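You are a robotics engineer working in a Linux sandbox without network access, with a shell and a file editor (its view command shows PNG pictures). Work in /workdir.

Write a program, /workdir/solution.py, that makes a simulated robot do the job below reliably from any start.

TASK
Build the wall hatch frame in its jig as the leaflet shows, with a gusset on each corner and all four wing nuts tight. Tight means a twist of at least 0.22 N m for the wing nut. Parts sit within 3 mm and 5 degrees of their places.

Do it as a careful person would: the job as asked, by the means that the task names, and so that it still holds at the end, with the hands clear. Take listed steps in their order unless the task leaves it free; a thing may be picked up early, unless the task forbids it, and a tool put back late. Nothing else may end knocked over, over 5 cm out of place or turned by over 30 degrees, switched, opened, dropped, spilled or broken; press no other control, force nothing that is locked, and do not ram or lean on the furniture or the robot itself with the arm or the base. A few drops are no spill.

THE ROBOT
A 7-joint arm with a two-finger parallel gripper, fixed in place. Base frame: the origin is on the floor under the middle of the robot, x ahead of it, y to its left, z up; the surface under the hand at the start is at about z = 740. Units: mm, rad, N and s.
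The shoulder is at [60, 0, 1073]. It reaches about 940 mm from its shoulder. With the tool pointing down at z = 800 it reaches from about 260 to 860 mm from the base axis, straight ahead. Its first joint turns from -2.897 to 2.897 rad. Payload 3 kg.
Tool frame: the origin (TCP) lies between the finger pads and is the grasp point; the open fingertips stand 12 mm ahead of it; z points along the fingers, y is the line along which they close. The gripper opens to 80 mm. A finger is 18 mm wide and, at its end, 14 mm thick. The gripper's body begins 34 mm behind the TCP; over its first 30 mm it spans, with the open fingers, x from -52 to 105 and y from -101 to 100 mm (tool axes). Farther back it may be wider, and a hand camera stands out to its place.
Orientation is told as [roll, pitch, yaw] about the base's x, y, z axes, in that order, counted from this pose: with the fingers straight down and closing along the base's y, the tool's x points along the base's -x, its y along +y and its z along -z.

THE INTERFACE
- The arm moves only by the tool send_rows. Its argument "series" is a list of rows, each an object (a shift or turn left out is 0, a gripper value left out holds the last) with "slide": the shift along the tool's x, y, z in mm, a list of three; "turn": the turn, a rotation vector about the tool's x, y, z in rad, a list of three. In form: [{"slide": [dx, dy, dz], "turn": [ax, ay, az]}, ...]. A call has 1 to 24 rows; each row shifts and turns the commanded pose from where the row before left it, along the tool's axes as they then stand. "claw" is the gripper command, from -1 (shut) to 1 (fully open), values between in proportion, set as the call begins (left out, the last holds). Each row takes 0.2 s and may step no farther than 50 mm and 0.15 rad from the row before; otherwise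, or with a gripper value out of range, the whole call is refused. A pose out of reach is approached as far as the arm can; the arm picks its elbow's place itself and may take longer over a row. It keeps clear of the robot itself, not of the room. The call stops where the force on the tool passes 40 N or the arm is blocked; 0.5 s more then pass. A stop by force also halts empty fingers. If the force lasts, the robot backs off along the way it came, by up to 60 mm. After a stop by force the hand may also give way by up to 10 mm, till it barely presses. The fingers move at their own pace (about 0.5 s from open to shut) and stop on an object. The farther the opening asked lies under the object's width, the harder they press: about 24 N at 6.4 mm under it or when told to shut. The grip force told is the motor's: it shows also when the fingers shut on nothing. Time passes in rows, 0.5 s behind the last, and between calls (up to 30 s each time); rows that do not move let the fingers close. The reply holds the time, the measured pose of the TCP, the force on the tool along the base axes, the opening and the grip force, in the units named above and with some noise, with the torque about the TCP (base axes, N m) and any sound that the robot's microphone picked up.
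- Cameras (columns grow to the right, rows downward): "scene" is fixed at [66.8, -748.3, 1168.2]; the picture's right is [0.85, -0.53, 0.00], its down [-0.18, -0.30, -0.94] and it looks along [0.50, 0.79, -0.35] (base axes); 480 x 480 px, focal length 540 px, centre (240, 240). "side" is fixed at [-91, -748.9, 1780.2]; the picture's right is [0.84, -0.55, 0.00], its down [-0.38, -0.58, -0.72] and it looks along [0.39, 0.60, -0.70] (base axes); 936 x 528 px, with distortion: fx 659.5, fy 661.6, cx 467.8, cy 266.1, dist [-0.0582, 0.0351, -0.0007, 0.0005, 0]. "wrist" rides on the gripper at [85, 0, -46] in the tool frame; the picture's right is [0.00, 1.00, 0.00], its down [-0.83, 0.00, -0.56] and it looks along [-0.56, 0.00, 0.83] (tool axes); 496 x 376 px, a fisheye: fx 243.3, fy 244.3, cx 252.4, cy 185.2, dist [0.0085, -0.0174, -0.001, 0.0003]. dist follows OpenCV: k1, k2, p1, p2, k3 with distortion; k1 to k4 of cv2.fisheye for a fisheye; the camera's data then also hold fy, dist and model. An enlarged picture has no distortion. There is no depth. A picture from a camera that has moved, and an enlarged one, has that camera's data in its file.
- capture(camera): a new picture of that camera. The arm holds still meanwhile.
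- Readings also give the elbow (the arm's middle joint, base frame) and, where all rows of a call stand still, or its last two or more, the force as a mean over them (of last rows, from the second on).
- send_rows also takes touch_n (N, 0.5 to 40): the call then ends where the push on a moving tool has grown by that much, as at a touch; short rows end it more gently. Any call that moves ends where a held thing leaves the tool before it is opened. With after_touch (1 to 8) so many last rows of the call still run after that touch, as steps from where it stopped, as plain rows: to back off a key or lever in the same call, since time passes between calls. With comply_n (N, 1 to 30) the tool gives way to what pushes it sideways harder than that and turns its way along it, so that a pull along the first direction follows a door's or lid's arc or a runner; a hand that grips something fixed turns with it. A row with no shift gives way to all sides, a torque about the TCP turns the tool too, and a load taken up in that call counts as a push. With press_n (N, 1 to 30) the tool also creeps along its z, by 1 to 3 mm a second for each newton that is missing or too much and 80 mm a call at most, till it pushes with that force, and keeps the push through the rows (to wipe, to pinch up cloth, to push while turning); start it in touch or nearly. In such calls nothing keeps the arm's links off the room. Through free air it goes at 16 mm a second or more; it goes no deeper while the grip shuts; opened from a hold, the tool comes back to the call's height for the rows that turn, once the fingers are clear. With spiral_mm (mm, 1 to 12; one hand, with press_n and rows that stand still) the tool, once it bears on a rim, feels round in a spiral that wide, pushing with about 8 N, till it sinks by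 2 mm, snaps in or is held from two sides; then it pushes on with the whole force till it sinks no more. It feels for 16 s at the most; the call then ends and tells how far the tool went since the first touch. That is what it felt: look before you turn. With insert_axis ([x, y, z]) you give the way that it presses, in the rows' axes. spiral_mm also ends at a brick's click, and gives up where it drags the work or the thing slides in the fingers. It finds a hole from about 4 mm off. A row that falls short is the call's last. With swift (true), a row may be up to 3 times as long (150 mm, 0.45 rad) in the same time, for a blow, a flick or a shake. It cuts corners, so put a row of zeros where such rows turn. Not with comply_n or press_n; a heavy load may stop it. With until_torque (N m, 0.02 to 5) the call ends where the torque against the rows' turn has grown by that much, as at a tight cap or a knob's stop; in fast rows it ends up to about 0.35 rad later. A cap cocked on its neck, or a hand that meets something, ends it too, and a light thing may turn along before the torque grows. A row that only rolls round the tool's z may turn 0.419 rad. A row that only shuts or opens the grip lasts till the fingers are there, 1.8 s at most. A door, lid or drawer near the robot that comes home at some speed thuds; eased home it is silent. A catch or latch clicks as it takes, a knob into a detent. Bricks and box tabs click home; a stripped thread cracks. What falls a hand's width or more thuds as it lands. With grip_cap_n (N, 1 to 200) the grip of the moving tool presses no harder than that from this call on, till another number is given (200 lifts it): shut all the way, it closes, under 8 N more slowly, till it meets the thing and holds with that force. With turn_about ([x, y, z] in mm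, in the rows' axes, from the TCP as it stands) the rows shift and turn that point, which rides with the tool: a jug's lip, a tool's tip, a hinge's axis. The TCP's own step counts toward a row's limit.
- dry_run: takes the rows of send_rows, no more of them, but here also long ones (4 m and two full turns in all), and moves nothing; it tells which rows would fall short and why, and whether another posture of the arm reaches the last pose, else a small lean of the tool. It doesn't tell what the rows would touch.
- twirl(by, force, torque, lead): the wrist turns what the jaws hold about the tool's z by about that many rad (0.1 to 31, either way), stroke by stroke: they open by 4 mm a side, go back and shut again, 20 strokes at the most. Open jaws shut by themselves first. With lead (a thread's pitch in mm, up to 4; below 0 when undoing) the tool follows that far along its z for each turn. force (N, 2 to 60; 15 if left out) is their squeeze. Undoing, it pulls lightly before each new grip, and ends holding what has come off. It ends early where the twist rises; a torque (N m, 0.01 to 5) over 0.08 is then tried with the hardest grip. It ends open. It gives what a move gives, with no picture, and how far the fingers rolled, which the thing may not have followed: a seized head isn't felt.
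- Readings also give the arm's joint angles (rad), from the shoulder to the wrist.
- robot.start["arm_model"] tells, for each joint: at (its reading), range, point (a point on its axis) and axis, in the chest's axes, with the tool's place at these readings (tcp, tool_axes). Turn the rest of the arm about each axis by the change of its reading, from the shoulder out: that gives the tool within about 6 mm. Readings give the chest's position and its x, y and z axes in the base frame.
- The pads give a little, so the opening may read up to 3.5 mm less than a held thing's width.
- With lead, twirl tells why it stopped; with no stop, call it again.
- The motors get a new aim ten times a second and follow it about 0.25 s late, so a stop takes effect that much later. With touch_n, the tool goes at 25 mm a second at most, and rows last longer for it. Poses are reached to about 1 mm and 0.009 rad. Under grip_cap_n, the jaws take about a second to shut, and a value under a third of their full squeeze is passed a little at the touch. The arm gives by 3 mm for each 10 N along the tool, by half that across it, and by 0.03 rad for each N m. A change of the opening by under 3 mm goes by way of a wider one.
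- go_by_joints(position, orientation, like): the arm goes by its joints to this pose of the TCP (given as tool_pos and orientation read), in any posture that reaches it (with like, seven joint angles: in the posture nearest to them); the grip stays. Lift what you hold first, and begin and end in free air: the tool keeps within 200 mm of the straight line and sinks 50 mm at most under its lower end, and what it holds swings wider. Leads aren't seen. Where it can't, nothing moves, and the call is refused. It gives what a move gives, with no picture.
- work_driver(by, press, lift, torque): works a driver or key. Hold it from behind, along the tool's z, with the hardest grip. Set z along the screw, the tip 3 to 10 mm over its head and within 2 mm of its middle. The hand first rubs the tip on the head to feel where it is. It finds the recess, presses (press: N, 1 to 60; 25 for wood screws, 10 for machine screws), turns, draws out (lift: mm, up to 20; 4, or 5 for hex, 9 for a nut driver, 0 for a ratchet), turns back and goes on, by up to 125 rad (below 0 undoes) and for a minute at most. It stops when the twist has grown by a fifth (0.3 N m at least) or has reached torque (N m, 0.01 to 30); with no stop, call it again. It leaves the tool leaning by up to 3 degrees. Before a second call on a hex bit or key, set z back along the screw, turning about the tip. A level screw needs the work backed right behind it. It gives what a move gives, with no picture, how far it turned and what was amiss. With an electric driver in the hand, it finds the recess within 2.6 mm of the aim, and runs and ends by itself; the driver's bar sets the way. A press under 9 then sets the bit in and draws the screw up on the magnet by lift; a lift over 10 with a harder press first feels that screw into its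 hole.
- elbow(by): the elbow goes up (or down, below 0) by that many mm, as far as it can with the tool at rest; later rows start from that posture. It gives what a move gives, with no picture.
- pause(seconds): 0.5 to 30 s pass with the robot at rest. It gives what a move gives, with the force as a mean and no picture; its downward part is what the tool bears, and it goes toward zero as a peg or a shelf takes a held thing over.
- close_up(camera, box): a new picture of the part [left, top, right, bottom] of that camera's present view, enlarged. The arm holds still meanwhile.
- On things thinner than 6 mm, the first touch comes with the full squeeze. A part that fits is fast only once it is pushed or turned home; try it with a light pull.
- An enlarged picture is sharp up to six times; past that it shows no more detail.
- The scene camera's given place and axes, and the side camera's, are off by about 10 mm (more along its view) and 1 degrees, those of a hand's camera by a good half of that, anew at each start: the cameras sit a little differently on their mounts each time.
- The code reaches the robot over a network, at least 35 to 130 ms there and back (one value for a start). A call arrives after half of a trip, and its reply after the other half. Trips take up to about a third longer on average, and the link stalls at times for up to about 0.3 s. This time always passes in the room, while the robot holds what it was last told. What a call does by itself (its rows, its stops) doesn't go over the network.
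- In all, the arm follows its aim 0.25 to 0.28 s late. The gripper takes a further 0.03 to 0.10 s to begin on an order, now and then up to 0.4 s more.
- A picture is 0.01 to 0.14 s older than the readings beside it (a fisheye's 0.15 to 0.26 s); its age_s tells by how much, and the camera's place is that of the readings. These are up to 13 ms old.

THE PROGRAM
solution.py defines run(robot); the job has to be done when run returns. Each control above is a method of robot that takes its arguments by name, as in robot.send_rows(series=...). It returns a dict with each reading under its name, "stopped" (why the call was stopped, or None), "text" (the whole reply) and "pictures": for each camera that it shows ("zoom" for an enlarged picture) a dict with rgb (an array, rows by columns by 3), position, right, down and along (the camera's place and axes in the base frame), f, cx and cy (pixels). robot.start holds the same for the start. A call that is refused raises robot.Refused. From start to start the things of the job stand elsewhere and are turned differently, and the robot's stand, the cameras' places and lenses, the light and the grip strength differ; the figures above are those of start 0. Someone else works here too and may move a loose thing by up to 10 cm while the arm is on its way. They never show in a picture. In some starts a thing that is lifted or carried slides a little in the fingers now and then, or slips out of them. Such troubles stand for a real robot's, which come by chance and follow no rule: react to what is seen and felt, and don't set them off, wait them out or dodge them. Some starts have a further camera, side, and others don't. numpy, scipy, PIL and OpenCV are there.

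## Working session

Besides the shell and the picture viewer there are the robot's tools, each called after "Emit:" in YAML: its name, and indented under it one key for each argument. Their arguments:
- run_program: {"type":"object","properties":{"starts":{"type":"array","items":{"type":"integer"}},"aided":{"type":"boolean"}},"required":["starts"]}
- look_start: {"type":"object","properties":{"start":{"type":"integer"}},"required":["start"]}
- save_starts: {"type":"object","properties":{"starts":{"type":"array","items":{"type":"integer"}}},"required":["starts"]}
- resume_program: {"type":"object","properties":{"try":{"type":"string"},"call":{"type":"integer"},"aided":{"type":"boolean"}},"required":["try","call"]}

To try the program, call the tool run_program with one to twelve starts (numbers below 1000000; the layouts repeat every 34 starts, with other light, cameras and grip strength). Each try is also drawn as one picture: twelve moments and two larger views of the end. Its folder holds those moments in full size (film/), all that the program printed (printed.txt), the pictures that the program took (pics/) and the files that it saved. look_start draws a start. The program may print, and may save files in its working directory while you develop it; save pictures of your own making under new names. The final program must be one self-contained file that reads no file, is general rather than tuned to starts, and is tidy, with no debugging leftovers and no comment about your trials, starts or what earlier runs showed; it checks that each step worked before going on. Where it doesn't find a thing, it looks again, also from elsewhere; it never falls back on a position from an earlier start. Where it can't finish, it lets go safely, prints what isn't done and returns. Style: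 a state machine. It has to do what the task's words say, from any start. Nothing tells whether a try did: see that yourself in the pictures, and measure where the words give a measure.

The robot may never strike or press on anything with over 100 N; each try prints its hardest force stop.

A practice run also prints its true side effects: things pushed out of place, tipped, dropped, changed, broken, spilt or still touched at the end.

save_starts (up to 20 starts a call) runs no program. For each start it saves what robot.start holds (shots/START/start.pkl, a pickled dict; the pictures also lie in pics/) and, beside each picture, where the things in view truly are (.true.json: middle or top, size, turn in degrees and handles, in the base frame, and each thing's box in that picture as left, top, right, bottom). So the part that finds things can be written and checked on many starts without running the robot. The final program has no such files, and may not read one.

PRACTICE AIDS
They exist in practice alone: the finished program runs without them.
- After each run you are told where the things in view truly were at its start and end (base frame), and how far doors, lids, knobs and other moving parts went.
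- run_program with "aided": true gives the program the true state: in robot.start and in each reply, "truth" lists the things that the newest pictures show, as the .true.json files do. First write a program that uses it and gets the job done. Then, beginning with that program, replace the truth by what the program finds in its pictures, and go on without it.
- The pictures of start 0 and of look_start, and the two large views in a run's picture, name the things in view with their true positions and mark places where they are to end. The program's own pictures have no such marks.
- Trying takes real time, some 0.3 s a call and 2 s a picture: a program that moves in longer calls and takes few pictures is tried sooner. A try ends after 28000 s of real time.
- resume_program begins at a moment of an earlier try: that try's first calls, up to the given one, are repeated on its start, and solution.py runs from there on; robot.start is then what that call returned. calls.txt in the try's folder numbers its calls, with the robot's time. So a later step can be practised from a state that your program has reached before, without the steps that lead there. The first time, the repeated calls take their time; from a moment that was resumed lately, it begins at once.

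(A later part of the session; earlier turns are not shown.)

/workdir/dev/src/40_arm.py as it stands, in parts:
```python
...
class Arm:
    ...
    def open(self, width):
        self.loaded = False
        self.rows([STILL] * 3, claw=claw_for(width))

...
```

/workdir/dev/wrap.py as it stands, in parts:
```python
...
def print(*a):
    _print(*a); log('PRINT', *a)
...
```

```bash
cd /workdir; cat dev/src/30_vision.py; cat dev/wrap.py dev/build.py dev/rv.py dev/sm.py dev/lg.sh
```

```text
# ---------------------------------------------------------------- pictures

class View:
    """An undistorted picture of the hand camera, which sits at `mount` on the tool."""

    def __init__(self, picture, tool, width, mount):
        self.focal, self.centre = picture['f'], np.array([picture['cx'], picture['cy']]) - 0.5
        self.image = cv2.GaussianBlur(picture['rgb'].astype(np.float32) + 12, (0, 0), 0.7)
        self.tool, self.width = tool, width
        self.set_mount(mount)

    def set_mount(self, mount):
        self.pose = self.tool @ mount
        self.eye = self.pose[:3, 3]
        self.free = np.ones(self.image.shape[:2], np.uint8)
        for box in moved(self.tool, np.vstack([finger_boxes(self.width), PALM])):
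            cv2.fillConvexPoly(self.free, cv2.convexHull(self.pixels(corners(box[None])).astype(np.int32)), 0)
        self.free = cv2.erode(self.free, np.ones((7, 7), np.uint8), borderValue=0)

    def depth(self, points):
        return (points - self.eye) @ self.pose[:3, 2]

    def pixels(self, points):
        local = (points - self.eye) @ self.pose[:3, :3]
        return (local[..., :2] / np.maximum(local[..., 2:], 1) * self.focal + self.centre).astype(np.float32)

    def rays(self, pixels):
        return unit(np.c_[(pixels - self.centre) / self.focal, np.ones(len(pixels))] @ self.pose[:3, :3].T)

    def on_level(self, pixels, z):
        rays = self.rays(pixels)
        return self.eye + rays * (z - self.eye[2]) / np.minimum(rays[:, 2:], -0.01)

    def sample(self, pixels):
        return cv2.remap(self.image, pixels.astype(np.float32), None, cv2.INTER_LINEAR, borderMode=cv2.BORDER_REPLICATE)

    def shows(self, points):
        at = np.clip(np.round(self.pixels(points)), 0, np.array(self.free.shape[::-1]) - 1).astype(int)
        return self.free[at[..., 1], at[..., 0]] > 0

    def match(self, shape, T, reach, others, rims_only=False):
        """Looks up to `reach` to both sides of each visible edge point of the shape for an edge in the picture.
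        Gives the points, the normals of the sight planes, the points' distances from the edges, and weights."""
        P, along, rim = shape.outline(carry(inv(T), self.eye))
        P, along = carry(T, P), along @ T[:3, :3].T
        normal = np.cross(along, unit(P - self.eye))
        keep = self.shows(P) & (norm(normal, axis=1) > 0.3) & (rim | (not rims_only))
        keep[keep] = ~hidden(others, self.eye, P[keep])
        P, along, normal = P[keep], along[keep], unit(normal[keep])
        if not len(P):
            return P, normal, np.zeros(0), np.zeros(0)
        pixel = np.median(self.depth(P)) / self.focal
        reach = max(reach, 1.5 * pixel)
        offsets = np.arange(-np.ceil(2 * reach / pixel) - 2, np.ceil(2 * reach / pixel) + 2.5) * pixel / 2
        across = P[:, None] + normal[:, None] * offsets[:, None]
        profile = sum(self.sample(self.pixels(across + k * pixel * along[:, None])) for k in (-1, 0, 1))
        slope = norm(profile[:, 2:] - profile[:, :-2], axis=2) / profile.mean((1, 2))[:, None]
        left, middle, right, offsets = slope[:, :-2], slope[:, 1:-1], slope[:, 2:], offsets[2:-2]
        merit = np.where((middle >= left) & (middle > right), middle * np.exp(-(offsets / reach) ** 2), 0)
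        best = np.arange(len(P)), merit.argmax(1)
        a, b, c = left[best], middle[best], right[best]
        at = offsets[best[1]] + np.clip(0.5 * (a - c) / np.minimum(a - 2 * b + c, -1e-6), -1, 1) * pixel / 2
        return P, normal, -at, np.minimum(b / 0.15, 1) * (merit[best] > 0.025)


def twist_rows(points, normals, frame):
    """How the points move along their normals per shift and turn of the frame."""
    return np.c_[normals @ frame[:3, :3], np.cross(points - frame[:3, 3], normals) @ frame[:3, :3]]


ON_LEVEL = np.array([20, 20, 0.01, 1e-5, 1e-5, 0.5])      # how free a fit is in each shift and turn
ANY_WAY = np.array([20, 20, 20, 0.5, 0.5, 0.5])


def fit(shape, T, views, others=boxes(), freedom=ON_LEVEL, axes=np.eye(4), reaches=(4, 3, 2, 1.2, 0.8)):
    """Moves the pose T till the shape's edges lie on those of the views.  Gives the pose and the share that do."""
    total = np.zeros(6)
    middle = shape.edges[:, :3].mean(0)
    views = [view for view in views if view.shows(carry(T, shape.edges[:, :3])).any()]
    for reach in reaches:
        found = [view.match(shape, T, reach, others) for view in views]
        if sum(len(f[0]) for f in found) < 15:
            return T, 0.
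        P, normal, distance, weight = (np.concatenate(column) for column in zip(*found))
        frame = shifted(axes, carry(T, middle) - axes[:3, 3])
        J = twist_rows(P, normal, frame)
        x = robust_step(J, distance, weight, max(0.2, reach / 4), freedom, total)
        total += x
        T = frame @ pose(x[:3], x[3:]) @ inv(frame) @ T
    pixel = np.concatenate([view.depth(f[0]) / view.focal for view, f in zip(views, found)])
    return T, np.mean(np.sqrt(weight) * np.exp(-((distance + J @ x) / np.hypot(0.6, 0.6 * pixel)) ** 2))


# ---------------------------------------------------------------- the jig, and the hand camera's true place

JIG = jig_shape()
TABLE_Z = 740.


def told_mount(picture, tool):
    u, _, vt = np.linalg.svd(np.stack([picture[k] for k in ('right', 'down', 'along')], 1))
    camera = pose(picture['position'])
    camera[:3, :3] = u @ vt
    return inv(tool) @ camera


def yellowness(colours):
    return np.log(colours) @ np.float32([0.5, 0.5, -1])


def spot_jig(picture, cell=5., n=44):
    """The jig's rough pose in any camera's picture, from its blue plate and yellow cleats, and how well they match."""
    axis = np.arange(-1000, 1000, cell)
    points = np.stack(np.meshgrid(axis, axis, [TABLE_Z + PLATE + 5]), -1)[:, :, 0]
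    local = (points - picture['position']) @ np.stack([picture[k] for k in ('right', 'down', 'along')], 1)
    off_axis = np.arctan2(norm(local[..., :2], axis=2), local[..., 2])
    spread = off_axis if picture.get('model') == 'fisheye' else np.tan(np.minimum(off_axis, 1.5))
    pixels = unit(local[..., :2]) * spread[..., None] * picture['f'] + (picture['cx'], picture['cy'])
    shown = ((pixels > 1) & (pixels < np.array(picture['rgb'].shape[1::-1]) - 2)).all(2) & (off_axis < 1.05)
    plan = cv2.remap(yellowness(picture['rgb'] + np.float32(12)), pixels.astype(np.float32), None, cv2.INTER_LINEAR)
    plan[~shown] = np.median(plan[shown]) if shown.any() else 0
    plan += np.random.default_rng(0).normal(0, 0.02, plan.shape)
    patch = np.stack(np.meshgrid(*[np.arange(-n, n + 1) * cell] * 2, [0]), -1)[:, :, 0]
    best = flat(600, 0, TABLE_Z + PLATE), 0.
    for yaw in np.radians(np.arange(0, 180, 3)):
        local = carry(flat(0, 0, 0, -yaw), patch)[..., :2]
        template = -0.45 * (abs(local) < (160, 120)).all(-1)
        template[(abs(local[:, :, None] - CLEATS[:, :2]) < CLEATS[:, 2:] + 1).all(-1).any(-1)] = 0.6
        template = cv2.GaussianBlur(template.astype(np.float32), (0, 0), 1)
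        _, score, _, (i, j) = cv2.minMaxLoc(cv2.matchTemplate(plan, template, cv2.TM_CCOEFF_NORMED))
        x, y = axis[i + n], axis[j + n]
        if score > best[1] and 300 < np.hypot(x, y) < 900:
            best = flat(x, y, TABLE_Z + PLATE, yaw - PI * (y * np.cos(yaw) < x * np.sin(yaw))), score
    return best


def jig_guesses(pictures):
    """Rough poses of the jig, first those on which most cameras agree."""
    found = [spot_jig(picture) for picture in pictures]
    support = [score + sum(s for U, s in found if norm((U - T)[:3, 3]) < 90) for T, score in found]
    return [found[i][0] for i in np.argsort(support)[::-1] if support[i] > 0.9]


def find_cleats(view):
    """Yellow spots of the view that form the pattern of the jig's cleats: the jig's pose, the cleats' places
    in it and the spots' pixels.  None if there are too few."""
    yellow = yellowness(view.image)
    yellow -= cv2.morphologyEx(yellow, cv2.MORPH_OPEN, np.ones((45, 45), np.uint8))
    _, _, stats, pixels = cv2.connectedComponentsWithStats(((yellow > 0.7) * view.free).astype(np.uint8))
    spots = view.on_level(pixels, TABLE_Z + PLATE + 7)
    area = stats[:, 4] * (view.depth(spots) / view.focal) ** 2
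    keep = (area > 150) & (area < 1000) & (stats[:, 4] > 8)
    pixels, spots, cleats = pixels[keep], spots[keep, :2] @ [1, 1j], CLEATS[:, :2] @ [1, 1j]
    best, most = None, 6.
    for (a, b), (c, d) in itertools.product(itertools.combinations(spots, 2), itertools.permutations(cleats, 2)):
        turn = (b - a) / (d - c)
        if abs(d - c) > 140 and abs(abs(turn) - 1) < 0.1:
            middle = a - turn * c
            miss = abs((middle + turn * cleats)[:, None] - spots)
            count = np.exp(-(miss.min(1) / 8) ** 2).sum()
            if count > most and (1j * turn / middle).real > 0:
                seen = miss.min(1) < 8
                most, best = count, (flat(middle.real, middle.imag, TABLE_Z + PLATE, np.angle(turn)),
                                     np.c_[CLEATS[seen, :2], np.full(seen.sum(), 7.)], pixels[miss.argmin(1)[seen]])
    return best


def calibrate(views, jig, mount):
    """From views of the jig from several places and turns of the hand: the jig's pose, the camera's mount, and
    how well the two fit."""
    freedom = np.array([30, 30, 0.01, 1e-5, 1e-5, 0.3, 30, 30, 30, 0.1, 0.1, 0.1])
    cleats = [find_cleats(view) for view in views]
    for reach in (None, None, None, 3, 2, 1.5, 1, 0.8):
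        rows = []
        for view, seen in zip(views, cleats):
            if reach:
                P, normal, distance, weight = view.match(JIG, jig, reach, boxes(), rims_only=True)
            elif seen:
                P = np.tile(carry(jig, seen[1]), (2, 1))
                normal = np.vstack([unit(np.cross(view.rays(seen[2]), view.pose[:3, k])) for k in (0, 1)])
                distance, weight = ((P - view.eye) * normal).sum(1), np.ones(len(P))
            else:
                continue
            rows.append(np.c_[twist_rows(P, normal, jig), -twist_rows(P, normal, view.pose), distance, weight])
        rows = np.vstack(rows)
        x = robust_step(rows[:, :12], rows[:, 12], rows[:, 13], max(0.2, reach / 4) if reach else 4, freedom)
        jig, mount = jig @ pose(x[:3], x[3:6]), mount @ pose(x[6:9], x[9:])
        for view in views:
            view.set_mount(mount)
    return jig, mount, np.mean(abs(rows[:, 12]) < 0.5)


# ======== development wrapper ========
import pickle, io, time, sys, base64, zlib, traceback
_LOG = []; _N = [0]; _CALLS = []; _K = {k.name: k for k in (*KINDS, LEAFLET)}; _PIC = [0]; _JOB = [None]
def log(*a):
    _LOG.append(' '.join(str(x) for x in a))
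def _r(v, n=1):
    return '[' + ' '.join(f'{x:.{n}f}'.replace('0.', '.', int(abs(x) < .95)) for x in np.ravel(v)) + ']'
def _rel(T):
    j = _JOB[0]
    if j is None or j.jig is None: return _r(T[:3, 3])
    return _r((inv(j.jig) @ T)[:3, 3])
def _ang(T):
    j = _JOB[0]; a = tool_angles(T if j is None or j.jig is None else inv(j.jig) @ T)
    return _r(a[::-1], 3)
class _Proxy:
    def __init__(s, robot):
        s._r = robot; s.start = robot.start; s.Refused = robot.Refused
    def __getattr__(s, name):
        def call(**kw):
            try:
                r = getattr(s._r, name)(**kw)
            except s.Refused as e:
                log('   REFUSED', name, e); raise
            _N[0] += 1
            k = {a: (round(b, 3) if isinstance(b, float) else b) for a, b in kw.items() if a not in ('series', 'camera', 'insert_axis')}
            if 'series' in kw: k['n'] = len(kw['series'])
            k = ' '.join(f'{a}={b}' for a, b in k.items())
            if 'tool_pos' in r:
                T = tool_pose(r['tool_pos'], *r['orientation'][::-1])
                extra = [l for l in r['text'].split('\n') if l.split(':')[0] not in r and l.strip() and l != r['stopped']]
                st = (r['stopped'] or '').replace('stopped in ', '').replace('the force on the tool changed by as much as was asked', 'TOUCH').split('; the commanded')[0]
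                more = {a: b for a, b in r.items() if a not in ('stopped', 'text', 'time', 'tool_pos', 'orientation', 'contact_force', 'wrist_torque', 'width', 'finger_force', 'joint angles', 'elbow', 'chest position', 'chest axes', 'pictures', 'truth', 'mean force') and 'joints allow' not in a and 'stopped in' not in a}
                log(f"  {_N[0]} {name.replace('send_rows', '')} {k} t{r['time']:.0f} {_rel(T)} o{_ang(T)} F{_r(r.get('mean force', r['contact_force']))} M{_r(r['wrist_torque'],2)} w{r['width']} q3 {r['joint angles'][2]:.2f}", st, *extra, more or '')
            elif name not in ('close_up',): log(f'  {_N[0]} {name} {k}', r['text'][:300])
            _CALLS.append((_N[0], name, kw, {a: b for a, b in r.items() if a != 'pictures'}))
            return r
        return call
class _P(pickle.Pickler):
    def persistent_id(s, o):
        if isinstance(o, Kind): return ('k', o.name)
        if isinstance(o, _Proxy): return ('r', 0)
        if isinstance(o, View): return ('n', 0)
        if isinstance(o, type) and globals().get(o.__name__) is o and o.__module__ == Job.__module__: return ('c', o.__name__)
def _dump(o):
    b = io.BytesIO(); _P(b).dump(o); return zlib.compress(b.getvalue())
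def _load(b, robot):
    class U(pickle.Unpickler):
        def persistent_load(s, p):
            return {'k': lambda: _K[p[1]], 'r': lambda: robot, 'n': lambda: None, 'c': lambda: globals()[p[1]]}[p[0]]()
    return U(io.BytesIO(zlib.decompress(b))).load()
_LAST = [0]; _CK = []; _VIEWS = []; _FITS = []
_look = Arm.look
def _look2(s, *a, **k):
    v = _look(s, *a, **k); v.n = _N[0]
    _VIEWS.append(dict(n=v.n, tool=v.tool, width=v.width, mount=s.mount, f=v.focal, c=v.centre + .5)); return v
Arm.look = _look2
_fit = fit
def fit(shape, T, views, *a, **k):
    U, share = _fit(shape, T, views, *a, **k)
    caller = sys._getframe(1).f_code.co_name
    if caller == 'rate': caller = sys._getframe(2).f_code.co_name
    _LAST[0] = share
    if caller not in ('candidates', '<lambda>', '<listcomp>', '<genexpr>', 'find_leaflet', 'survey', 'take_stock', 'look_in_hand') and views:
        d = inv(T) @ U; name = next((k.name for k in KINDS if k.shape is shape), 'other')
        j = _JOB[0].jig; l = inv(j) @ U
        log(f'   fit {name} view {views[-1].n} share {share:.2f} moved {_r(d[:3,3],2)} {_r(turn_of(d),3)} at {_r(l[:3,3],2)} {yaw_of(l):.3f}')
        _FITS.append((views[-1].n, name, U))
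    return U, share
_lih = Job.look_in_hand
def _lih2(s):
    before = s.held; v, share = _lih(s); d = s.held @ inv(before); m = carry(s.held, s.plan.part.kind.inside.mean(0)) - carry(before, s.plan.part.kind.inside.mean(0))
    log(f'   hand {share:.2f} moved {_r(m,2)} {_r(turn_of(d),3)} view {v.n}'); _FITS.append((v.n, s.plan.part.kind.name, s.plan.part.pose)); return v, share
Job.look_in_hand = _lih2
_ts = World.take_stock
def _ts2(s, kind, *a, **k):
    n = len(s.parts); m = s.missing(kind); _ts(s, kind, *a, **k)
    if m: log(f'   stock {kind.name} missing {m}->{s.missing(kind)}', *[_rel(p.pose) + f'{yaw_of(inv(s.jig) @ p.pose):.2f}' for p in s.parts[n:]])
World.take_stock = _ts2
_print = print
def print(*a):
    _print(*a); log('PRINT', *a)
class _Stop(BaseException): pass
_step = Job.step
def _step2(s, state):
    name = state.__name__; p = getattr(s, 'plan', None)
    log(f'{len(_CK)}: {name} @{_N[0]}', (f'{p.part.kind.name} {_rel(p.part.pose)} -> {_rel(p.goal)} {"fit" if p.slot else "PARK"} grip {_r(p.grip.hold[:3,3])} w{p.grip.width} {_r(p.grip.manner,2)} open {p.opening:.0f} cost {p.cost:.1f}' if name == 'approach' else ''))
    _CK.append((_N[0], name, _dump(s.__dict__)))
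    if STOP(s, name): raise _Stop
    t = time.process_time(); r = _step(s, state); t = time.process_time() - t
    if t > 3: log(f'   cpu {t:.0f}')
    return r
Job.step = _step2
def run(robot):
    robot = _Proxy(robot); t0 = time.time()
    try:
        if RESUME:
            n, name, blob = RESUME; _N[0] = n
            job = Job.__new__(Job); job.__dict__.update(_load(base64.b64decode(blob), robot)); _JOB[0] = job
            robot.start = dict(robot.start); robot.start['pictures'] = {'wrist': dict(f=243.3, cx=252.4, cy=185.2, rgb=np.zeros((376, 496, 3)))}
            state = getattr(job, name)
        else:
            job = _JOB[0] = Job(robot); state = job.find_jig
        if TEST: TEST(job)
        else: job.run(state)
    except _Stop: pass
    except Exception: print(traceback.format_exc()[-900:])
    finally:
        open('log.txt', 'w').write('\n'.join(_LOG) + '\n')
        pickle.dump(dict(ck=_CK, calls=_CALLS, views=_VIEWS, fits=_FITS, last=_dump(_JOB[0].__dict__)), open('dev.pkl', 'wb'))
        print('calls', _N[0], 'real', round(time.time() - t0))
RESUME = TEST = None
def STOP(job, name): return False
"""build.py [final] [-r RUN CK] [-x extra.py] [-s 'stop expression']"""
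import sys,glob,pickle,base64
a=sys.argv[1:]
s=''.join(open(f).read() for f in sorted(glob.glob('/workdir/dev/src/*.py')))
if 'final' not in a:
    s+=open('/workdir/dev/wrap.py').read()
    if '-r' in a:
        i=a.index('-r'); d=pickle.load(open(f'/workdir/runs/{a[i+1]}/dev.pkl','rb'))
        n,name,blob=d['ck'][int(a[i+2])] if a[i+2].isdigit() else (d['calls'][-1][0],a[i+2],d['last'])
        s+=f'RESUME = ({n}, {name!r}, {base64.b64encode(blob)!r})\n'; print('resume',a[i+1],'call',n,name)
    if '-s' in a: s+=f"def STOP(job, name): return {a[a.index('-s')+1]}\n"
    if '-x' in a: s+=open(a[a.index('-x')+1]).read()
compile(s,'solution.py','exec'); open('/workdir/solution.py','w').write(s)
"""rv.py RUN n n ... : the views of these calls with the fits drawn"""
import pickle,glob,time,json,sys,io,zlib
exec(''.join(open(f).read() for f in sorted(glob.glob('/workdir/dev/src/*.py'))))
from PIL import Image
np.set_printoptions(suppress=True,linewidth=200,precision=3)
KN={k.name:k for k in (*KINDS,LEAFLET)}
class Run:
    def __init__(s,name):
        s.dir=f'/workdir/runs/{name}'; s.d=pickle.load(open(s.dir+'/dev.pkl','rb'))
        pics=sorted(glob.glob(s.dir+'/pics/*_zoom.png'),key=lambda f:int(f.split('/')[-1].split('_')[0]))[-len(s.d['views']):]
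        s.views={v['n']:(v,p) for v,p in zip(s.d['views'],pics)}
    def view(s,n,mount=None):
        v,p=s.views[n]; V=View(dict(rgb=np.array(Image.open(p).convert('RGB')),f=v['f'],cx=v['c'][0],cy=v['c'][1]),v['tool'],v['width'],v['mount'] if mount is None else mount); V.n=n; return V
    def job(s,k=None):
        class U(pickle.Unpickler):
            def persistent_load(u,p): return {'k':lambda:KN[p[1]],'r':lambda:None,'n':lambda:None,'c':lambda:globals()[p[1]]}[p[0]]()
        j=Job.__new__(Job); j.__dict__.update(U(io.BytesIO(zlib.decompress(s.d['last'] if k is None else s.d['ck'][k][2]))).load()); return j
    def job_at(s,n): return s.job(max(i for i,c in enumerate(s.d['ck']) if c[0]<n))
def draw(v,items,scale=1,gain=1.3,dim=True):
    im=cv2.resize(np.clip((v.image-12)[...,::-1]*gain,0,255).astype(np.uint8),None,fx=scale,fy=scale,interpolation=cv2.INTER_CUBIC)
    if dim: m=cv2.resize(v.free,None,fx=scale,fy=scale)==0; im[m]=im[m]*0.75
    for (sh,T),col in zip(items,itertools.cycle([(0,255,0),(255,0,255),(255,255,0)])):
        P=carry(T,sh.outline(carry(inv(T),v.eye))[0])
        for u in (v.pixels(P)+.5)*scale-.5:
            if abs(u).max()<5000: cv2.circle(im,tuple(np.round(u*8).astype(int)),8,col,-1,cv2.LINE_AA,3)
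    cv2.putText(im,str(getattr(v,'n','')),(4,14),0,.5,(0,255,255),1)
    return im
def sheet(ims,cols=3,out='/workdir/dev/m.png'):
    ims=ims+[np.zeros_like(ims[0])]*(-len(ims)%min(cols,len(ims))); cols=min(cols,len(ims))
    cv2.imwrite(out,np.vstack([np.hstack(ims[i:i+cols]) for i in range(0,len(ims),cols)]))
if __name__=='__main__':
    R=Run(sys.argv[1]); ns=[int(a) for a in sys.argv[2:]]
    sheet([draw(R.view(n),[(KN[k].shape,T) for m,k,T in R.d['fits'] if m==n and k in KN][-3:]) for n in ns],3 if len(ns)!=4 else 2)
"""sm.py RUNPREFIX [all]: a line a part (only odd ones unless all)"""
import sys,re,glob
for d in sorted(glob.glob(f'/workdir/runs/{sys.argv[1]}*')):
    L=open(d+'/log.txt').read().split('\n'); print(d.split('/')[-1]); out=[]; st=''
    for l in L:
        m=re.match(r'(\d+): (\w+) @(\d+) ?(.*)',l)
        if m:
            st=m[2]
            if st=='approach':
                g=re.match(r'(.*?) \[(\S+) (\S+) .*?-> \[(\S+) (\S+) .*\] (\w+) grip.* (w\S+) .*cost (\S+)',m[4])
                out.append([f' {m[1]}@{m[3]} {g[1][:5]} ({float(g[2]):.0f},{float(g[3]):.0f})>({float(g[4]):.0f},{float(g[5]):.0f}) c{g[8]}{" "+g[7] if g[6]=="PARK" else ""} ',''])
            elif st not in ('choose','survey','find_jig'): out[-1][1]+=dict(grasp='g',bring='b',aim='a',enter='e',press='p',release='r',set_down='S',start_thread='n',tighten='t',next_nut='',finish='').get(st,f' {st}{m[1]} ')
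            continue
        if not out: continue
        if l.startswith('PRINT') or 'REFUSED' in l: out[-1][1]+=' !'+l[6:50]+' '
        if re.match(r'  \d+  press_n',l) and st!='start_thread': out[-1][1]+='~'
        if 'sound' in l or 'thud' in l or 'crack' in l: out[-1][1]+='<snd>'
        m=re.match(r'   (fit .*?) view (\d+) share (\S+) moved \[(.*?)\] \[(.*?)\]',l); h=re.match(r'   hand (\S+) moved \[(.*?)\] \[(.*?)\] view (\d+)',l)
        if h: m=[0,'fit hand',h[4],h[1],h[2],h[3]]
        if m and (h or st!='aim'):
            v=[float(x) for x in m[4].split()]; w=[float(x) for x in m[5].split()]; big=max(map(abs,v))
            if float(m[3])<.65 or big>(1.2 if h else 2) or (max(map(abs,w))>.04 and 'wing' not in m[1]): out[-1][1]+=f'[{m[1][4:8]} v{m[2]} {m[3]} {v[0]:.1f},{v[1]:.1f},{v[2]:.1f}'+(f' r{max(w,key=abs):.2f}' if max(map(abs,w))>.02 else '')+']'
    for a,b in out:
        if len(sys.argv)>2 or not re.fullmatch(r'gb(S|a(e~?)+pr|ant+)',b): print(a+b)
#!/bin/bash
# compact log of the newest (or named) run
d=${1:-$(ls /workdir/runs | tail -1)}
sed -E 's/ q3 [-0-9.]+//; s/ t[0-9]+ / /; s/ n=[0-9]+//; s/  +/ /g; s/share //' /workdir/runs/$d/log.txt
```

```bash
cd /workdir; ls runs | tail -12; ls runs/022_start2; cat runs/022_start2/printed.txt | head -60; ./dev/lg.sh 022_start2 | grep -n "" | sed -n '/ @35[0-9]/,/ @41[0-9]/p' | cut -d: -f2- | cut -c1-190 | head -90
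```

```text
018_start2
019_start1
020_start1
021_start1
022_start0
022_start1
022_start2
022_start3
022_start4
022_start5
022_start6
022_start7
calls.txt
dev.pkl
film
film.png
log.txt
pics
printed.txt
solution.py
A wing nut does not get tight.
Not done: 2 x wing nut.
calls 477 real 1466
135: grasp @350 
 351 touch_n=4 [301.9 -93.5 21.7] o[-.003 -.002 .657] F[-.3 -.1 .0] M[-.02 .00 .00] w29.7 
 352 [302.3 -94.9 21.9] o[-.003 -.002 .671] F[-.1 -.0 -.1] M[-.02 -.01 .00] w29.7 
 353 touch_n=4 [302.7 -93.9 2.5] o[.005 .002 .672] F[-.2 .3 -.2] M[.01 .00 .01] w29.7 
 354 [303.1 -94.6 2.5] o[-.003 -.002 .663] F[-.1 .0 -.1] M[.00 .03 .03] w29.7 
 355 claw=-1 [303.1 -94.7 2.4] o[-.003 -.002 .663] F[-.1 .1 -.1] M[-.03 .02 -.02] w12.6 
 hand 0.90 moved [.14 .02 -.00] [.000 -.000 .000] view 356
136: bring @356 
 357 [-100.4 73.8 81.9] o[-.002 -.003 -2.924] F[-1.3 -.3 .3] M[-.02 -.01 -.02] w12.6 
 358 [-131.7 88.2 81.8] o[-.000 -.005 -2.709] F[-.1 -.1 -.0] M[-.02 .00 .00] w12.6 
137: aim @358 
 hand 0.92 moved [-.09 .02 .00] [.000 .000 .000] view 359
 fit rail view 359 0.00 moved [-.00 .00 .00] [.000 -.000 -.000] at [.59 90.45 -.00] -3.142
138: start_thread @359 
 360 [-130.7 89.9 74.0] o[-.002 .001 -2.714] F[-.1 .6 -.2] M[-.01 -.02 -.01] w12.6 
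 361 [-130.5 89.9 74.0] o[-.002 .001 -2.714] F[-.2 .2 -.2] M[.02 .01 .00] w12.6 
 362 touch_n=2.5 [-130.3 89.6 70.1] o[-.002 .001 -2.714] F[-.4 1.0 1.1] M[.03 .04 .02] w12.6 row 5: TOUCH 
 363 press_n=3 [-129.9 90.3 69.6] o[.003 .000 .424] F[-.5 -.1 2.9] M[.05 .03 -.03] w12.6 
 364 [-129.6 89.7 70.9] o[.003 .002 .424] F[.3 -.0 -2.5] M[.09 .07 -.01] w12.6 
 365 [-130.1 89.9 69.9] o[.003 .000 .424] F[-.3 .3 -1.0] M[-.02 .02 -.01] w12.6 
 366 claw=0.075 [-130.1 89.9 69.9] o[.003 .000 .424] F[-.3 .2 -.2] M[-.03 -.01 .01] w43.0 
139: tighten @366 
 367 claw=0.075 [-130.0 89.8 65.3] o[.004 -.000 -2.714] F[.2 .0 .6] M[-.01 .03 .00] w43.0 
 368 claw=-1 until_torque=0.2 [-130.0 90.3 64.9] o[.000 .002 .422] F[.6 -.4 .1] M[-.01 .00 -.03] w13.0 
 369 claw=0.075 [-129.5 91.6 65.6] o[.002 -.000 -2.712] F[.2 -.7 -.4] M[-.02 .02 -.04] w43.2 
 370 claw=-1 until_torque=0.2 [-130.7 90.7 64.8] o[-.002 .000 .420] F[-.8 .8 2.6] M[-.01 -.05 -.04] w12.9 
 371 claw=0.075 [-128.7 89.9 64.1] o[-.002 -.000 -2.718] F[.0 .7 .2] M[.00 .02 -.01] w43.1 
 372 claw=-1 until_torque=0.2 [-130.5 90.6 64.1] o[-.005 .002 .417] F[-2.5 2.4 -.0] M[.03 .03 .00] w13.2 
 373 claw=0.075 [-128.1 89.9 64.3] o[-.000 .003 -2.712] F[.5 .1 -.6] M[.01 .01 .01] w43.1 
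 374 claw=-1 until_torque=0.2 [-131.1 90.1 64.6] o[.007 .000 .413] F[-3.5 3.6 .3] M[-.05 -.02 .04] w13.2 
 375 claw=0.075 [-126.9 90.8 64.8] o[.005 -.002 -2.721] F[.1 -.1 -.2] M[.01 .02 -.01] w43.1 
 376 claw=-1 until_torque=0.2 [-132.2 90.6 66.0] o[-.002 .002 .425] F[-6.2 5.3 -.1] M[.05 .03 .03] w13.3 
 377 claw=0.075 [-124.6 89.5 63.1] o[.005 .001 -2.712] F[.7 .0 .6] M[.00 .00 -.01] w43.0 
 378 claw=-1 until_torque=0.2 [-133.7 89.6 65.3] o[.002 -.002 .422] F[-9.5 9.7 1.1] M[.07 .00 .07] w12.9 
 379 claw=0.075 [-121.1 91.0 62.3] o[.007 .002 -2.712] F[.1 .0 .0] M[.02 .00 -.03] w42.9 
 380 claw=-1 until_torque=0.2 [-124.7 86.3 63.4] o[.014 .016 2.213] F[-2.6 -3.0 4.1] M[.00 .08 .07] w12.1 row 7: the torque grew by the amount asked 
 381 claw=0.075 [-129.8 90.9 64.2] o[-.001 -.002 2.214] F[.1 .0 -.1] M[-.03 .00 -.03] w43.2 
 382 claw=-1 until_torque=0.2 [-130.2 91.8 64.3] o[-.005 .000 .417] F[-3.1 -.5 -.1] M[-.12 .06 .01] w12.5 
 383 claw=0.075 [-129.6 90.0 64.4] o[-.007 .005 -2.714] F[-.1 .7 .2] M[.01 -.01 -.04] w43.5 
 384 claw=-1 until_torque=0.2 [-130.4 89.5 64.2] o[.012 -.004 .415] F[-1.5 2.5 -.0] M[-.04 .00 -.03] w12.5 
 385 claw=0.075 [-128.9 91.1 64.5] o[-.000 -.000 -2.718] F[.7 -.3 .5] M[.00 .03 -.02] w43.6 
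 386 claw=-1 until_torque=0.2 [-130.9 91.3 64.9] o[-.003 .005 .422] F[-2.6 1.9 .0] M[.02 .03 -.02] w12.5 
 387 claw=0.075 [-128.3 90.0 63.9] o[.004 .002 -2.716] F[.8 -.3 -.2] M[-.04 -.02 -.02] w43.4 
 388 claw=-1 until_torque=0.2 [-131.3 89.7 64.3] o[-.004 .000 .422] F[-4.8 4.4 -.1] M[.04 .03 .03] w12.0 
 389 claw=0.075 [-126.2 90.4 64.5] o[-.002 .005 -2.712] F[.4 .3 -.8] M[.00 -.03 -.05] w43.2 
 390 claw=-1 until_torque=0.2 [-132.9 90.1 64.8] o[.004 .000 .424] F[-8.5 6.6 .7] M[-.01 .04 .01] w12.1 
 391 claw=0.075 [-123.2 90.6 64.1] o[.005 .002 -2.717] F[.5 .6 -.2] M[-.01 -.01 -.03] w43.3 
 392 claw=-1 until_torque=0.2 [-124.2 89.6 64.3] o[.005 .003 2.792] F[-1.3 -.8 1.9] M[.03 .03 .02] w12.4 row 6: the torque grew by the amount asked 
 393 claw=0.075 [-130.1 90.9 64.4] o[.005 .004 2.801] F[.1 .2 .3] M[.01 .00 .00] w42.9 
 394 claw=-1 until_torque=0.2 [-130.4 90.8 64.3] o[.004 -.002 2.563] F[-1.5 -1.9 .0] M[-.04 -.04 .00] w12.4 row 5: the torque grew by the amount asked 
 395 claw=0.075 [-130.4 90.8 64.4] o[.004 -.002 2.563] F[.1 .3 -.2] M[-.01 .01 -.01] w42.6 
 396 claw=-1 until_torque=0.2 [-129.8 90.7 64.5] o[.004 -.004 2.249] F[-1.4 .9 .0] M[-.05 -.01 -.07] w12.7 row 5: the torque grew by the amount asked 
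 397 claw=0.075 [-129.8 90.7 64.5] o[.004 -.004 2.249] F[-.1 .4 -.0] M[.02 .03 .00] w42.4 
 398 claw=-1 until_torque=0.2 [-130.1 90.8 64.8] o[.002 -.000 1.993] F[-.5 1.1 .0] M[-.02 .00 .01] w12.5 row 5: the torque grew by the amount asked 
 399 claw=0.075 [-129.8 90.9 64.8] o[.002 -.000 1.991] F[-.1 .1 -.3] M[-.03 -.01 .00] w42.8 
 400 claw=-1 until_torque=0.2 [-130.2 90.6 63.8] o[.002 -.002 1.632] F[-.4 -.7 -.1] M[-.02 -.07 -.04] w12.1 row 5: the torque grew by the amount asked 
 401 claw=0.075 [-129.3 90.1 64.7] o[.002 -.002 1.632] F[.2 -.2 -.2] M[.00 .00 -.03] w43.5 
 402 claw=-1 until_torque=0.2 [-129.8 90.8 64.7] o[.002 .000 1.478] F[-1.4 .9 -.1] M[-.05 .02 -.07] w12.3 row 4: the torque grew by the amount asked 
 403 claw=0.075 [-129.8 90.9 64.7] o[.002 .000 1.487] F[-.1 -.1 .3] M[-.02 -.04 -.01] w43.2 
 404 claw=-1 until_torque=0.2 [-130.1 90.6 64.7] o[.000 -.002 1.249] F[-.6 -.2 1.2] M[-.04 .02 -.07] w12.3 row 5: the torque grew by the amount asked 
 405 claw=0.075 [-130.1 90.6 64.7] o[.000 -.002 1.249] F[.2 -.1 -.0] M[.00 -.01 -.01] w42.8 
 406 claw=-1 until_torque=0.2 [-130.2 90.9 64.7] o[.000 -.002 1.083] F[-.4 .7 .3] M[-.02 .01 .17] w12.1 row 5: the torque grew by the amount asked 
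 407 [-130.0 91.1 64.7] o[-.002 -.003 0.972] F[1.3 .8 -.2] M[-.03 -.05 .64] w12.8 
 408 claw=0.075 [-130.0 90.9 64.4] o[-.002 -.004 0.955] F[.1 .1 .1] M[-.02 -.02 -.04] w42.4 
 409 [-130.7 89.9 95.4] o[-.002 -.004 0.955] F[.0 -.0 .7] M[.00 .00 .03] w42.4 
 fit wing nut view 410 0.58 moved [-.35 -.21 -.23] [.000 -.000 -.033] at [-130.43 90.10 49.77] 1.172
140: choose @410 
```

```bash
cd /workdir; ls runs/022_start2/film; ./dev/lg.sh 022_start2 | sed -n '/^140: /,$p' | cut -c1-170 | head -120 | grep -v "claw=0.075" | head -80; ./dev/lg.sh 022_start2 | grep -E "gusset" | cut -c1-170
```

```text
00_0s.png
01_25s.png
02_84s.png
03_110s.png
04_160s.png
05_201s.png
06_291s.png
07_364s.png
08_504s.png
09_624s.png
10_816s.png
11_882s.png
140: choose @410 
141: approach @410 wing nut [-326.6 -126.1 -12.0] -> [130.5 90.5 50.0] fit grip [.0 .0 14.5] w13.6 [.00 .00 .00 .00 .00] open 30 cost 2.5
 411 claw=-0.26 [-327.7 -125.6 89.8] o[.002 -.002 1.960] F[-.1 .1 .0] M[.01 .02 .00] w29.8 
 fit wing nut view 412 0.87 moved [-.36 .38 -.00] [-.000 -.000 .011] at [-326.85 -126.54 -12.00] 1.972
142: grasp @412 
 413 touch_n=4 [-324.6 -125.6 20.2] o[.004 -.000 1.967] F[.0 .4 -.2] M[.00 .04 -.03] w29.8 
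 414 [-327.0 -127.4 21.6] o[.003 -.000 1.975] F[-.3 .2 .0] M[-.01 .01 .01] w29.8 
 415 touch_n=4 [-327.2 -126.1 2.8] o[-.009 .004 1.975] F[-.1 .3 -.1] M[-.01 -.03 .00] w29.8 
 416 [-327.1 -126.0 2.9] o[.002 -.000 1.967] F[.3 -.4 .0] M[-.05 -.05 -.04] w29.8 
 417 claw=-1 [-327.1 -126.0 2.9] o[.002 -.000 1.967] F[.1 -.1 -.0] M[.00 -.01 .00] w12.7 
 hand 0.85 moved [.07 .01 .00] [.000 -.000 .000] view 418
143: bring @418 
 419 [130.7 90.4 78.5] o[-.005 -.000 -3.074] F[-.2 -.0 .2] M[.01 .00 .03] w12.7 
144: aim @419 
 hand 0.84 moved [-.01 .02 -.00] [.000 -.000 -.000] view 420
 fit rail view 420 0.80 moved [-.01 .23 .00] [-.000 .000 -.001] at [.59 90.22 -.00] 3.141
145: start_thread @420 
 421 [130.2 89.9 75.1] o[.002 -.005 -3.065] F[-.1 -.1 .1] M[.02 .02 -.01] w12.7 
 422 touch_n=2.5 [130.5 90.5 70.4] o[.002 -.005 -3.065] F[.5 -.5 .4] M[.00 -.03 .03] w12.7 row 5: TOUCH 
 423 press_n=3 [131.2 90.2 69.9] o[-.000 .000 .076] F[2.3 -2.7 2.7] M[-.02 -.01 .03] w12.7 
 424 [131.0 90.8 70.9] o[-.002 .000 .078] F[1.9 -2.1 -1.2] M[.01 -.02 .01] w12.7 
 425 [131.0 90.8 70.4] o[-.002 .000 .078] F[2.9 -1.9 -.6] M[-.06 -.03 .00] w12.7 
146: tighten @426 
 428 claw=-1 until_torque=0.2 [131.1 89.7 64.4] o[-.000 .000 .070] F[3.9 .1 -.1] M[.01 -.03 .03] w13.2 
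 430 claw=-1 until_torque=0.2 [131.2 89.6 64.6] o[.002 .002 .069] F[2.9 1.4 .1] M[-.08 -.03 -.02] w13.0 
 432 claw=-1 until_torque=0.2 [130.7 91.1 64.1] o[-.003 -.004 .069] F[1.5 -1.7 .0] M[.05 -.03 .00] w13.1 
 434 claw=-1 until_torque=0.2 [130.7 89.8 64.4] o[.002 .005 .064] F[2.1 2.3 .3] M[.00 .00 .02] w13.0 
 436 claw=-1 until_torque=0.2 [130.9 89.8 64.2] o[-.002 -.004 .064] F[-.0 2.4 .1] M[.09 .04 -.06] w13.2 
 438 claw=-1 until_torque=0.2 [130.5 90.5 64.4] o[.002 .005 .061] F[-2.8 3.3 -.2] M[.01 -.01 .00] w13.1 
 440 claw=-1 until_torque=0.2 [130.4 90.4 64.4] o[-.002 .000 .062] F[-2.8 3.4 -.3] M[.12 -.03 -.02] w12.9 
 442 claw=-1 until_torque=0.2 [129.8 90.3 64.9] o[.002 -.002 .069] F[-2.7 4.9 -.1] M[.00 .02 .00] w12.6 
 444 claw=-1 until_torque=0.2 [128.6 90.2 65.3] o[.002 .010 .066] F[-4.5 8.6 .2] M[.22 -.04 -.01] w12.5 
 446 claw=-1 until_torque=0.2 [127.3 89.9 63.9] o[.005 .000 .075] F[-8.7 11.3 .2] M[.22 .08 .05] w12.6 
 448 claw=-1 until_torque=0.2 [128.8 90.1 65.0] o[-.003 .002 .078] F[-12.7 13.0 .3] M[.26 .11 .05] w12.7 
 450 claw=-1 until_torque=0.2 [136.1 84.1 65.6] o[.012 .023 1.958] F[-10.9 .3 4.3] M[.04 .12 .08] w9.4 row 7: the torque grew by the amount asked 
 452 claw=-1 until_torque=0.2 [131.2 91.1 64.1] o[.003 -.007 1.200] F[-1.8 -1.4 -.3] M[.06 .05 -.04] w32.6 row 5: the torque grew by the amount asked 
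 454 claw=-1 until_torque=0.2 [130.9 91.1 65.0] o[.000 -.002 1.078] F[-.7 1.2 -.8] M[-.01 .01 -.03] w32.2 row 4: the torque grew by the amount asked 
 456 claw=-1 until_torque=0.2 [131.0 90.1 65.1] o[.000 -.002 1.019] F[.0 .3 -.8] M[.03 .08 -.04] w32.2 row 4: the torque grew by the amount asked 
 458 claw=-1 until_torque=0.2 [130.7 90.3 64.3] o[.002 -.002 .932] F[.5 1.3 -.3] M[-.06 -.03 -.15] w29.9 row 4: the torque grew by the amount asked 
 460 claw=-1 until_torque=0.2 [129.8 90.7 64.4] o[.005 .002 .078] F[-1.3 2.8 1.1] M[-.01 .03 .02] w12.1 
 462 claw=-1 until_torque=0.2 [132.4 90.1 64.3] o[.003 -.002 3.033] F[-.3 -.1 -.5] M[.01 -.05 .01] w12.2 row 4: the torque grew by the amount asked 
 464 claw=-1 until_torque=0.2 [131.5 90.4 64.5] o[.002 -.002 2.920] F[-.5 -1.1 .5] M[.05 -.04 .17] w12.0 row 4: the torque grew by the amount asked 
 465 [131.9 90.0 64.3] o[.000 -.002 2.795] F[-.2 -.6 .3] M[-.02 .00 .11] w12.5 
 466 [131.0 90.5 64.4] o[.000 -.002 2.679] F[.1 -1.0 -.0] M[.01 -.03 .07] w12.8 
 468 claw=-1 until_torque=0.2 [131.4 89.8 64.3] o[.003 .003 2.127] F[1.1 1.1 -.9] M[-.03 .04 -.03] w12.1 row 4: the torque grew by the amount asked 
 470 claw=-1 until_torque=0.2 [131.7 89.4 64.3] o[-.002 .002 2.012] F[.4 -2.6 -1.3] M[.00 .04 -.09] w11.9 row 4: the torque grew by the amount asked 
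 472 claw=-1 until_torque=0.2 [131.4 89.3 64.6] o[.003 .000 1.780] F[.7 .0 -.7] M[.06 .10 .04] w12.7 row 5: the torque grew by the amount asked 
 474 [132.3 88.2 96.0] o[.003 .000 1.780] F[-.2 -.2 .1] M[.01 -.01 .00] w42.3 
 fit wing nut view 475 0.88 moved [-.35 -.28 .02] [.000 -.000 -.080] at [130.90 90.31 50.02] 1.950
PRINT A wing nut does not get tight.
147: give_up @475 
148: finish @475 
 476 claw=1 [3.3 -52.7 232.4] o[.002 .195 1.626] F[-.1 -.1 .5] M[-.01 .00 -.02] w79.5 
PRINT Not done: 2 x wing nut.
 stock gusset missing 4->0 [-40.1 -200.6 -12.0]-0.11 [135.6 -166.2 -12.0]1.39 [33.3 -194.6 -12.0]0.15 [-130.7 -191.7 -12.0]0.38
100: approach @269 gusset [135.6 -166.2 -12.0] -> [-115.0 75.0 38.0] fit grip [-12.5 -.2 15.0] w49.5 [.00 .00 .00 .00 .00] open 66 cost 2.0
 fit gusset view 271 0.97 moved [-.07 .20 .00] [.000 -.000 -.000] at [135.40 -166.20 -12.00] 1.388
 fit gusset view 287 0.93 moved [-.44 .81 .00] [.000 .000 .001] at [-114.19 75.44 38.00] -1.570
108: approach @287 gusset [-130.7 -191.7 -12.0] -> [-115.0 -75.0 38.0] fit grip [-.2 -12.5 15.0] w49.5 [.00 .00 .00 .00 .00] open 66 cost 2.0
 fit gusset view 289 0.97 moved [-.30 .16 .00] [.000 -.000 .004] at [-131.06 -191.68 -12.00] 0.381
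 fit gusset view 309 0.91 moved [-.22 .02 -.00] [-.000 -.000 -.012] at [-115.22 -74.98 38.00] -0.012
117: approach @309 gusset [-40.1 -200.6 -12.0] -> [115.0 -75.0 38.0] fit grip [-.2 -12.5 15.0] w49.5 [.00 .00 .00 .00 .00] open 66 cost 2.7
 fit gusset view 311 0.97 moved [-.37 .29 .00] [.000 -.000 -.001] at [-40.47 -200.23 -12.00] -0.107
 fit gusset view 329 0.93 moved [-.01 -.87 -.00] [-.000 .000 -.009] at [115.87 -75.01 38.00] 1.561
126: approach @329 gusset [33.3 -194.6 -12.0] -> [115.0 75.0 38.0] fit grip [-.2 -12.5 15.0] w49.5 [.00 .00 .00 .00 .00] open 66 cost 3.3
 fit gusset view 331 0.97 moved [-.37 -.12 -.00] [.000 -.000 .002] at [32.93 -194.74 -12.00] 0.149
 fit gusset view 347 0.94 moved [-1.40 -.54 -.00] [-.000 -.000 .004] at [116.40 75.54 38.00] -3.138
```

View /workdir/runs/022_start2/film.png

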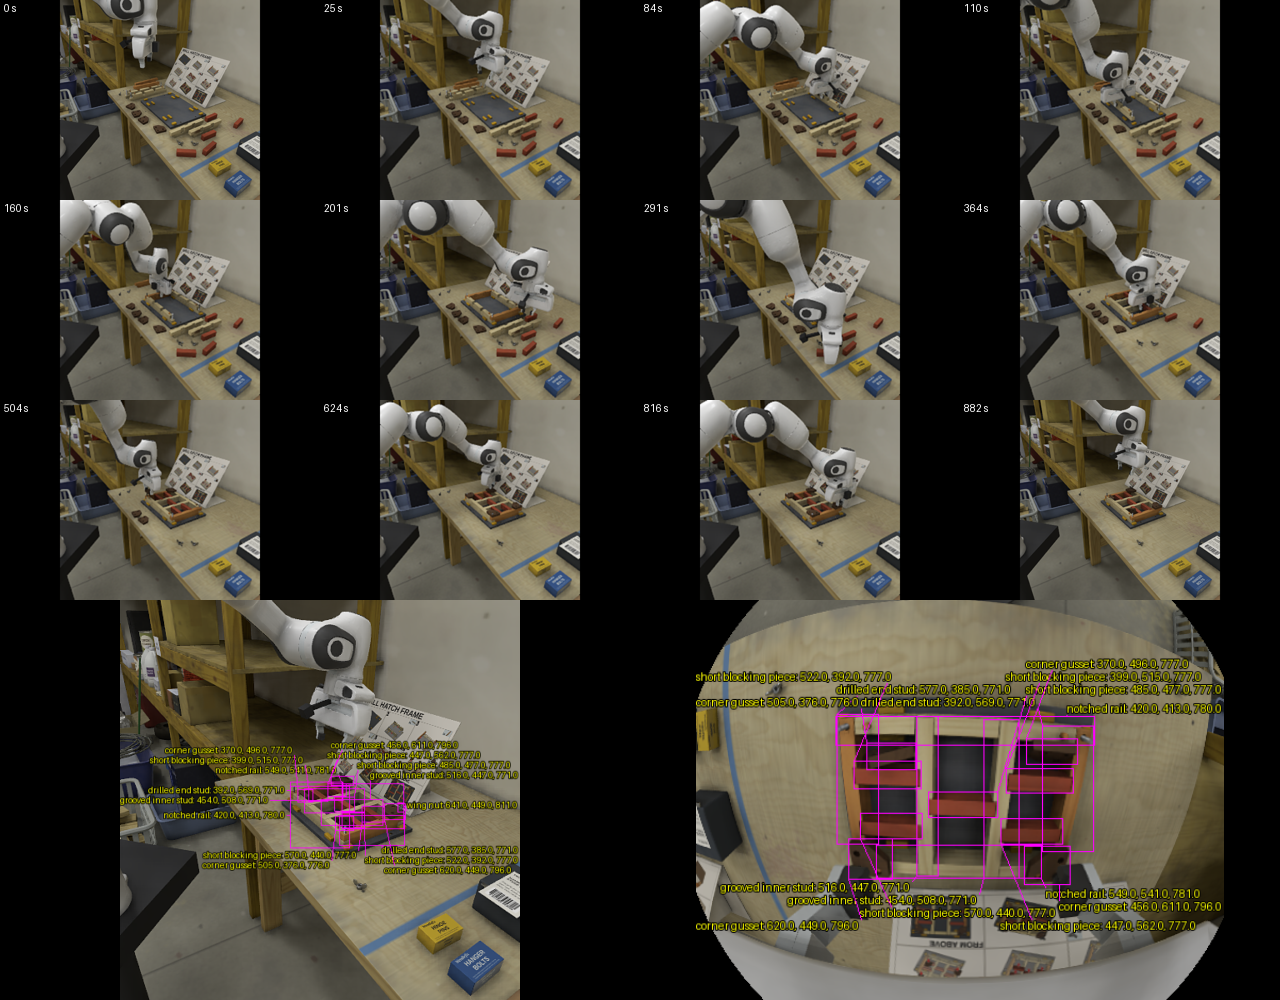

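```bash
cd /workdir/dev; export OMP_NUM_THREADS=1 OPENBLAS_NUM_THREADS=1; cat > /tmp/c.py <<'E'
from PIL import Image
import glob
fs=sorted(glob.glob('/workdir/runs/022_start2/film/*.png'))[8:]
ims=[Image.open(f) for f in fs]; print([i.size for i in ims])
W=Image.new('RGB',(1280,960))
for k,i in enumerate(ims):
    s=i.size[0]/480
    W.paste(i.crop([int(v*s) for v in (180,210,360,345)]).resize((640,480),Image.BICUBIC),((k%2)*640,(k//2)*480))
W.save('m2.png')
E
python3 /tmp/c.py; python3 rv.py 022_start2 309 329 347 349 410 475; grep -E "^  (309|329|34[0-9]|35[0-9]|36[0-9]|37[68]|380|41[0-9]|44[68]|450) " ../runs/022_start2/log.txt | awk '{for(i=1;i<=NF;i++) if($i ~ /^t[0-9]+$/) printf "%s:%s ", $1,$i}'
```

```text
[(640, 400), (640, 400), (640, 400), (640, 400)]
341:t572 342:t574 343:t577 344:t578 345:t580 346:t582 348:t588 349:t590 351:t594 352:t595 353:t596 354:t598 355:t599 357:t605 358:t606 360:t608 361:t609 362:t610 363:t614 364:t615 365:t616 366:t618 367:t621 368:t624 369:t627 376:t651 378:t658 380:t663 411:t732 413:t736 414:t737 415:t738 416:t740 417:t741 419:t746 446:t823 448:t831 450:t838 Traceback (most recent call last):
  File "/workdir/dev/rv.py", line 33, in <module>
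    sheet([draw(R.view(n),[(KN[k].shape,T) for m,k,T in R.d['fits'] if m==n and k in KN][-3:]) for n in ns],3 if len(ns)!=4 else 2)
                ~~~~~~^^^
  File "/workdir/dev/rv.py", line 13, in view
    v,p=s.views[n]; V=View(dict(rgb=np.array(Image.open(p).convert('RGB')),f=v['f'],cx=v['c'][0],cy=v['c'][1]),v['tool'],v['width'],v['mount'] if mount is None else mount); V.n=n; return V
        ~~~~~~~^^^
KeyError: 349
```

View /workdir/dev/m2.png

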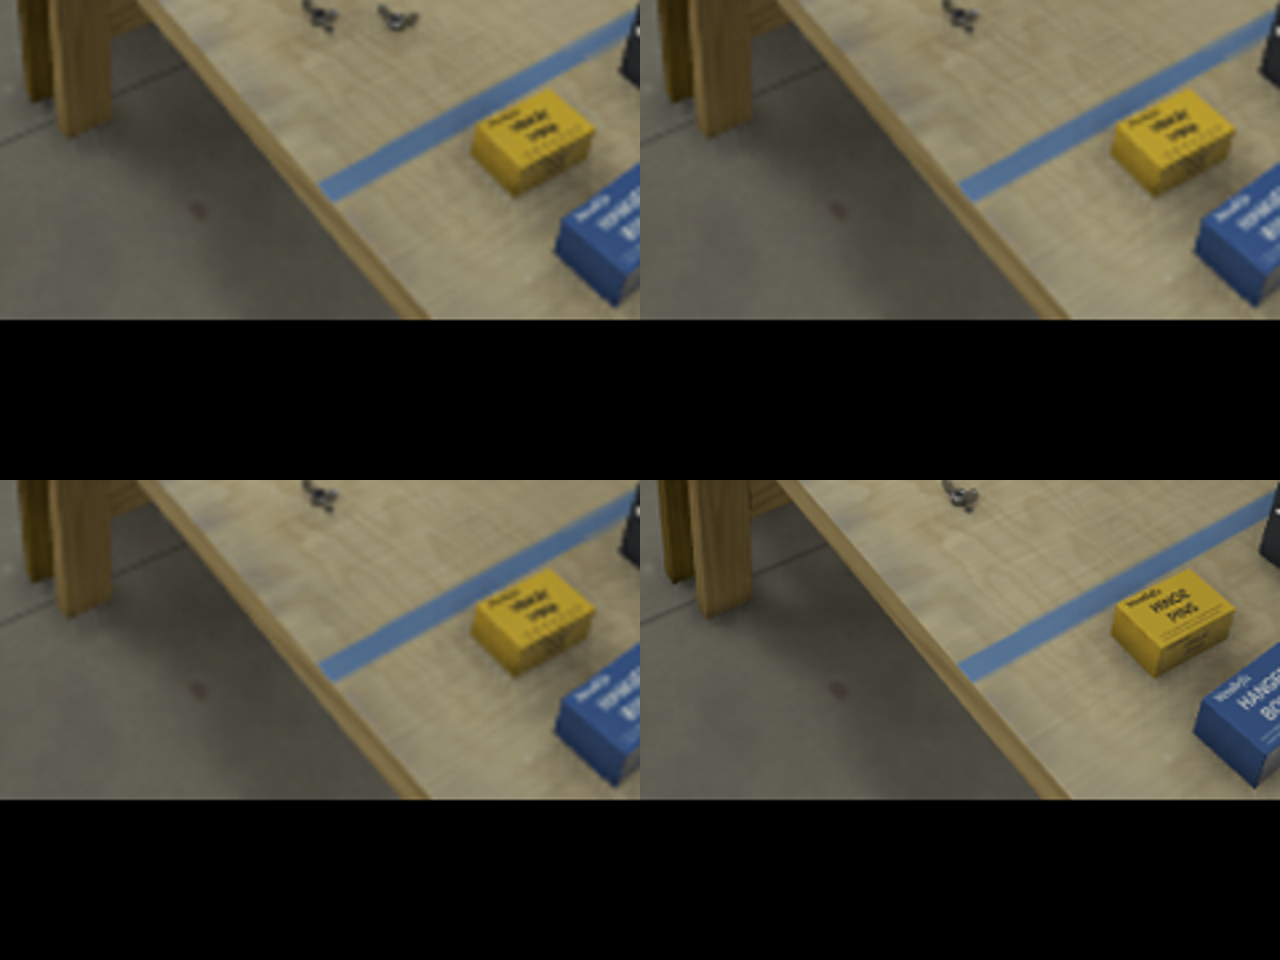

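```bash
cd /workdir/dev; export OMP_NUM_THREADS=1 OPENBLAS_NUM_THREADS=1; cat > /tmp/c.py <<'E'
from PIL import Image
import glob
fs=sorted(glob.glob('/workdir/runs/022_start2/film/*.png'))[8:]
ims=[Image.open(f) for f in fs]
W=Image.new('RGB',(1120,700))
for k,i in enumerate(ims):
    W.paste(i.crop((270,180,430,280)).resize((560,350),Image.BICUBIC),((k%2)*560,(k//2)*350))
W.save('m2.png')
E
python3 /tmp/c.py; python3 rv.py 022_start2 329 347 359 410 420 475
```

```text
(no output)
```

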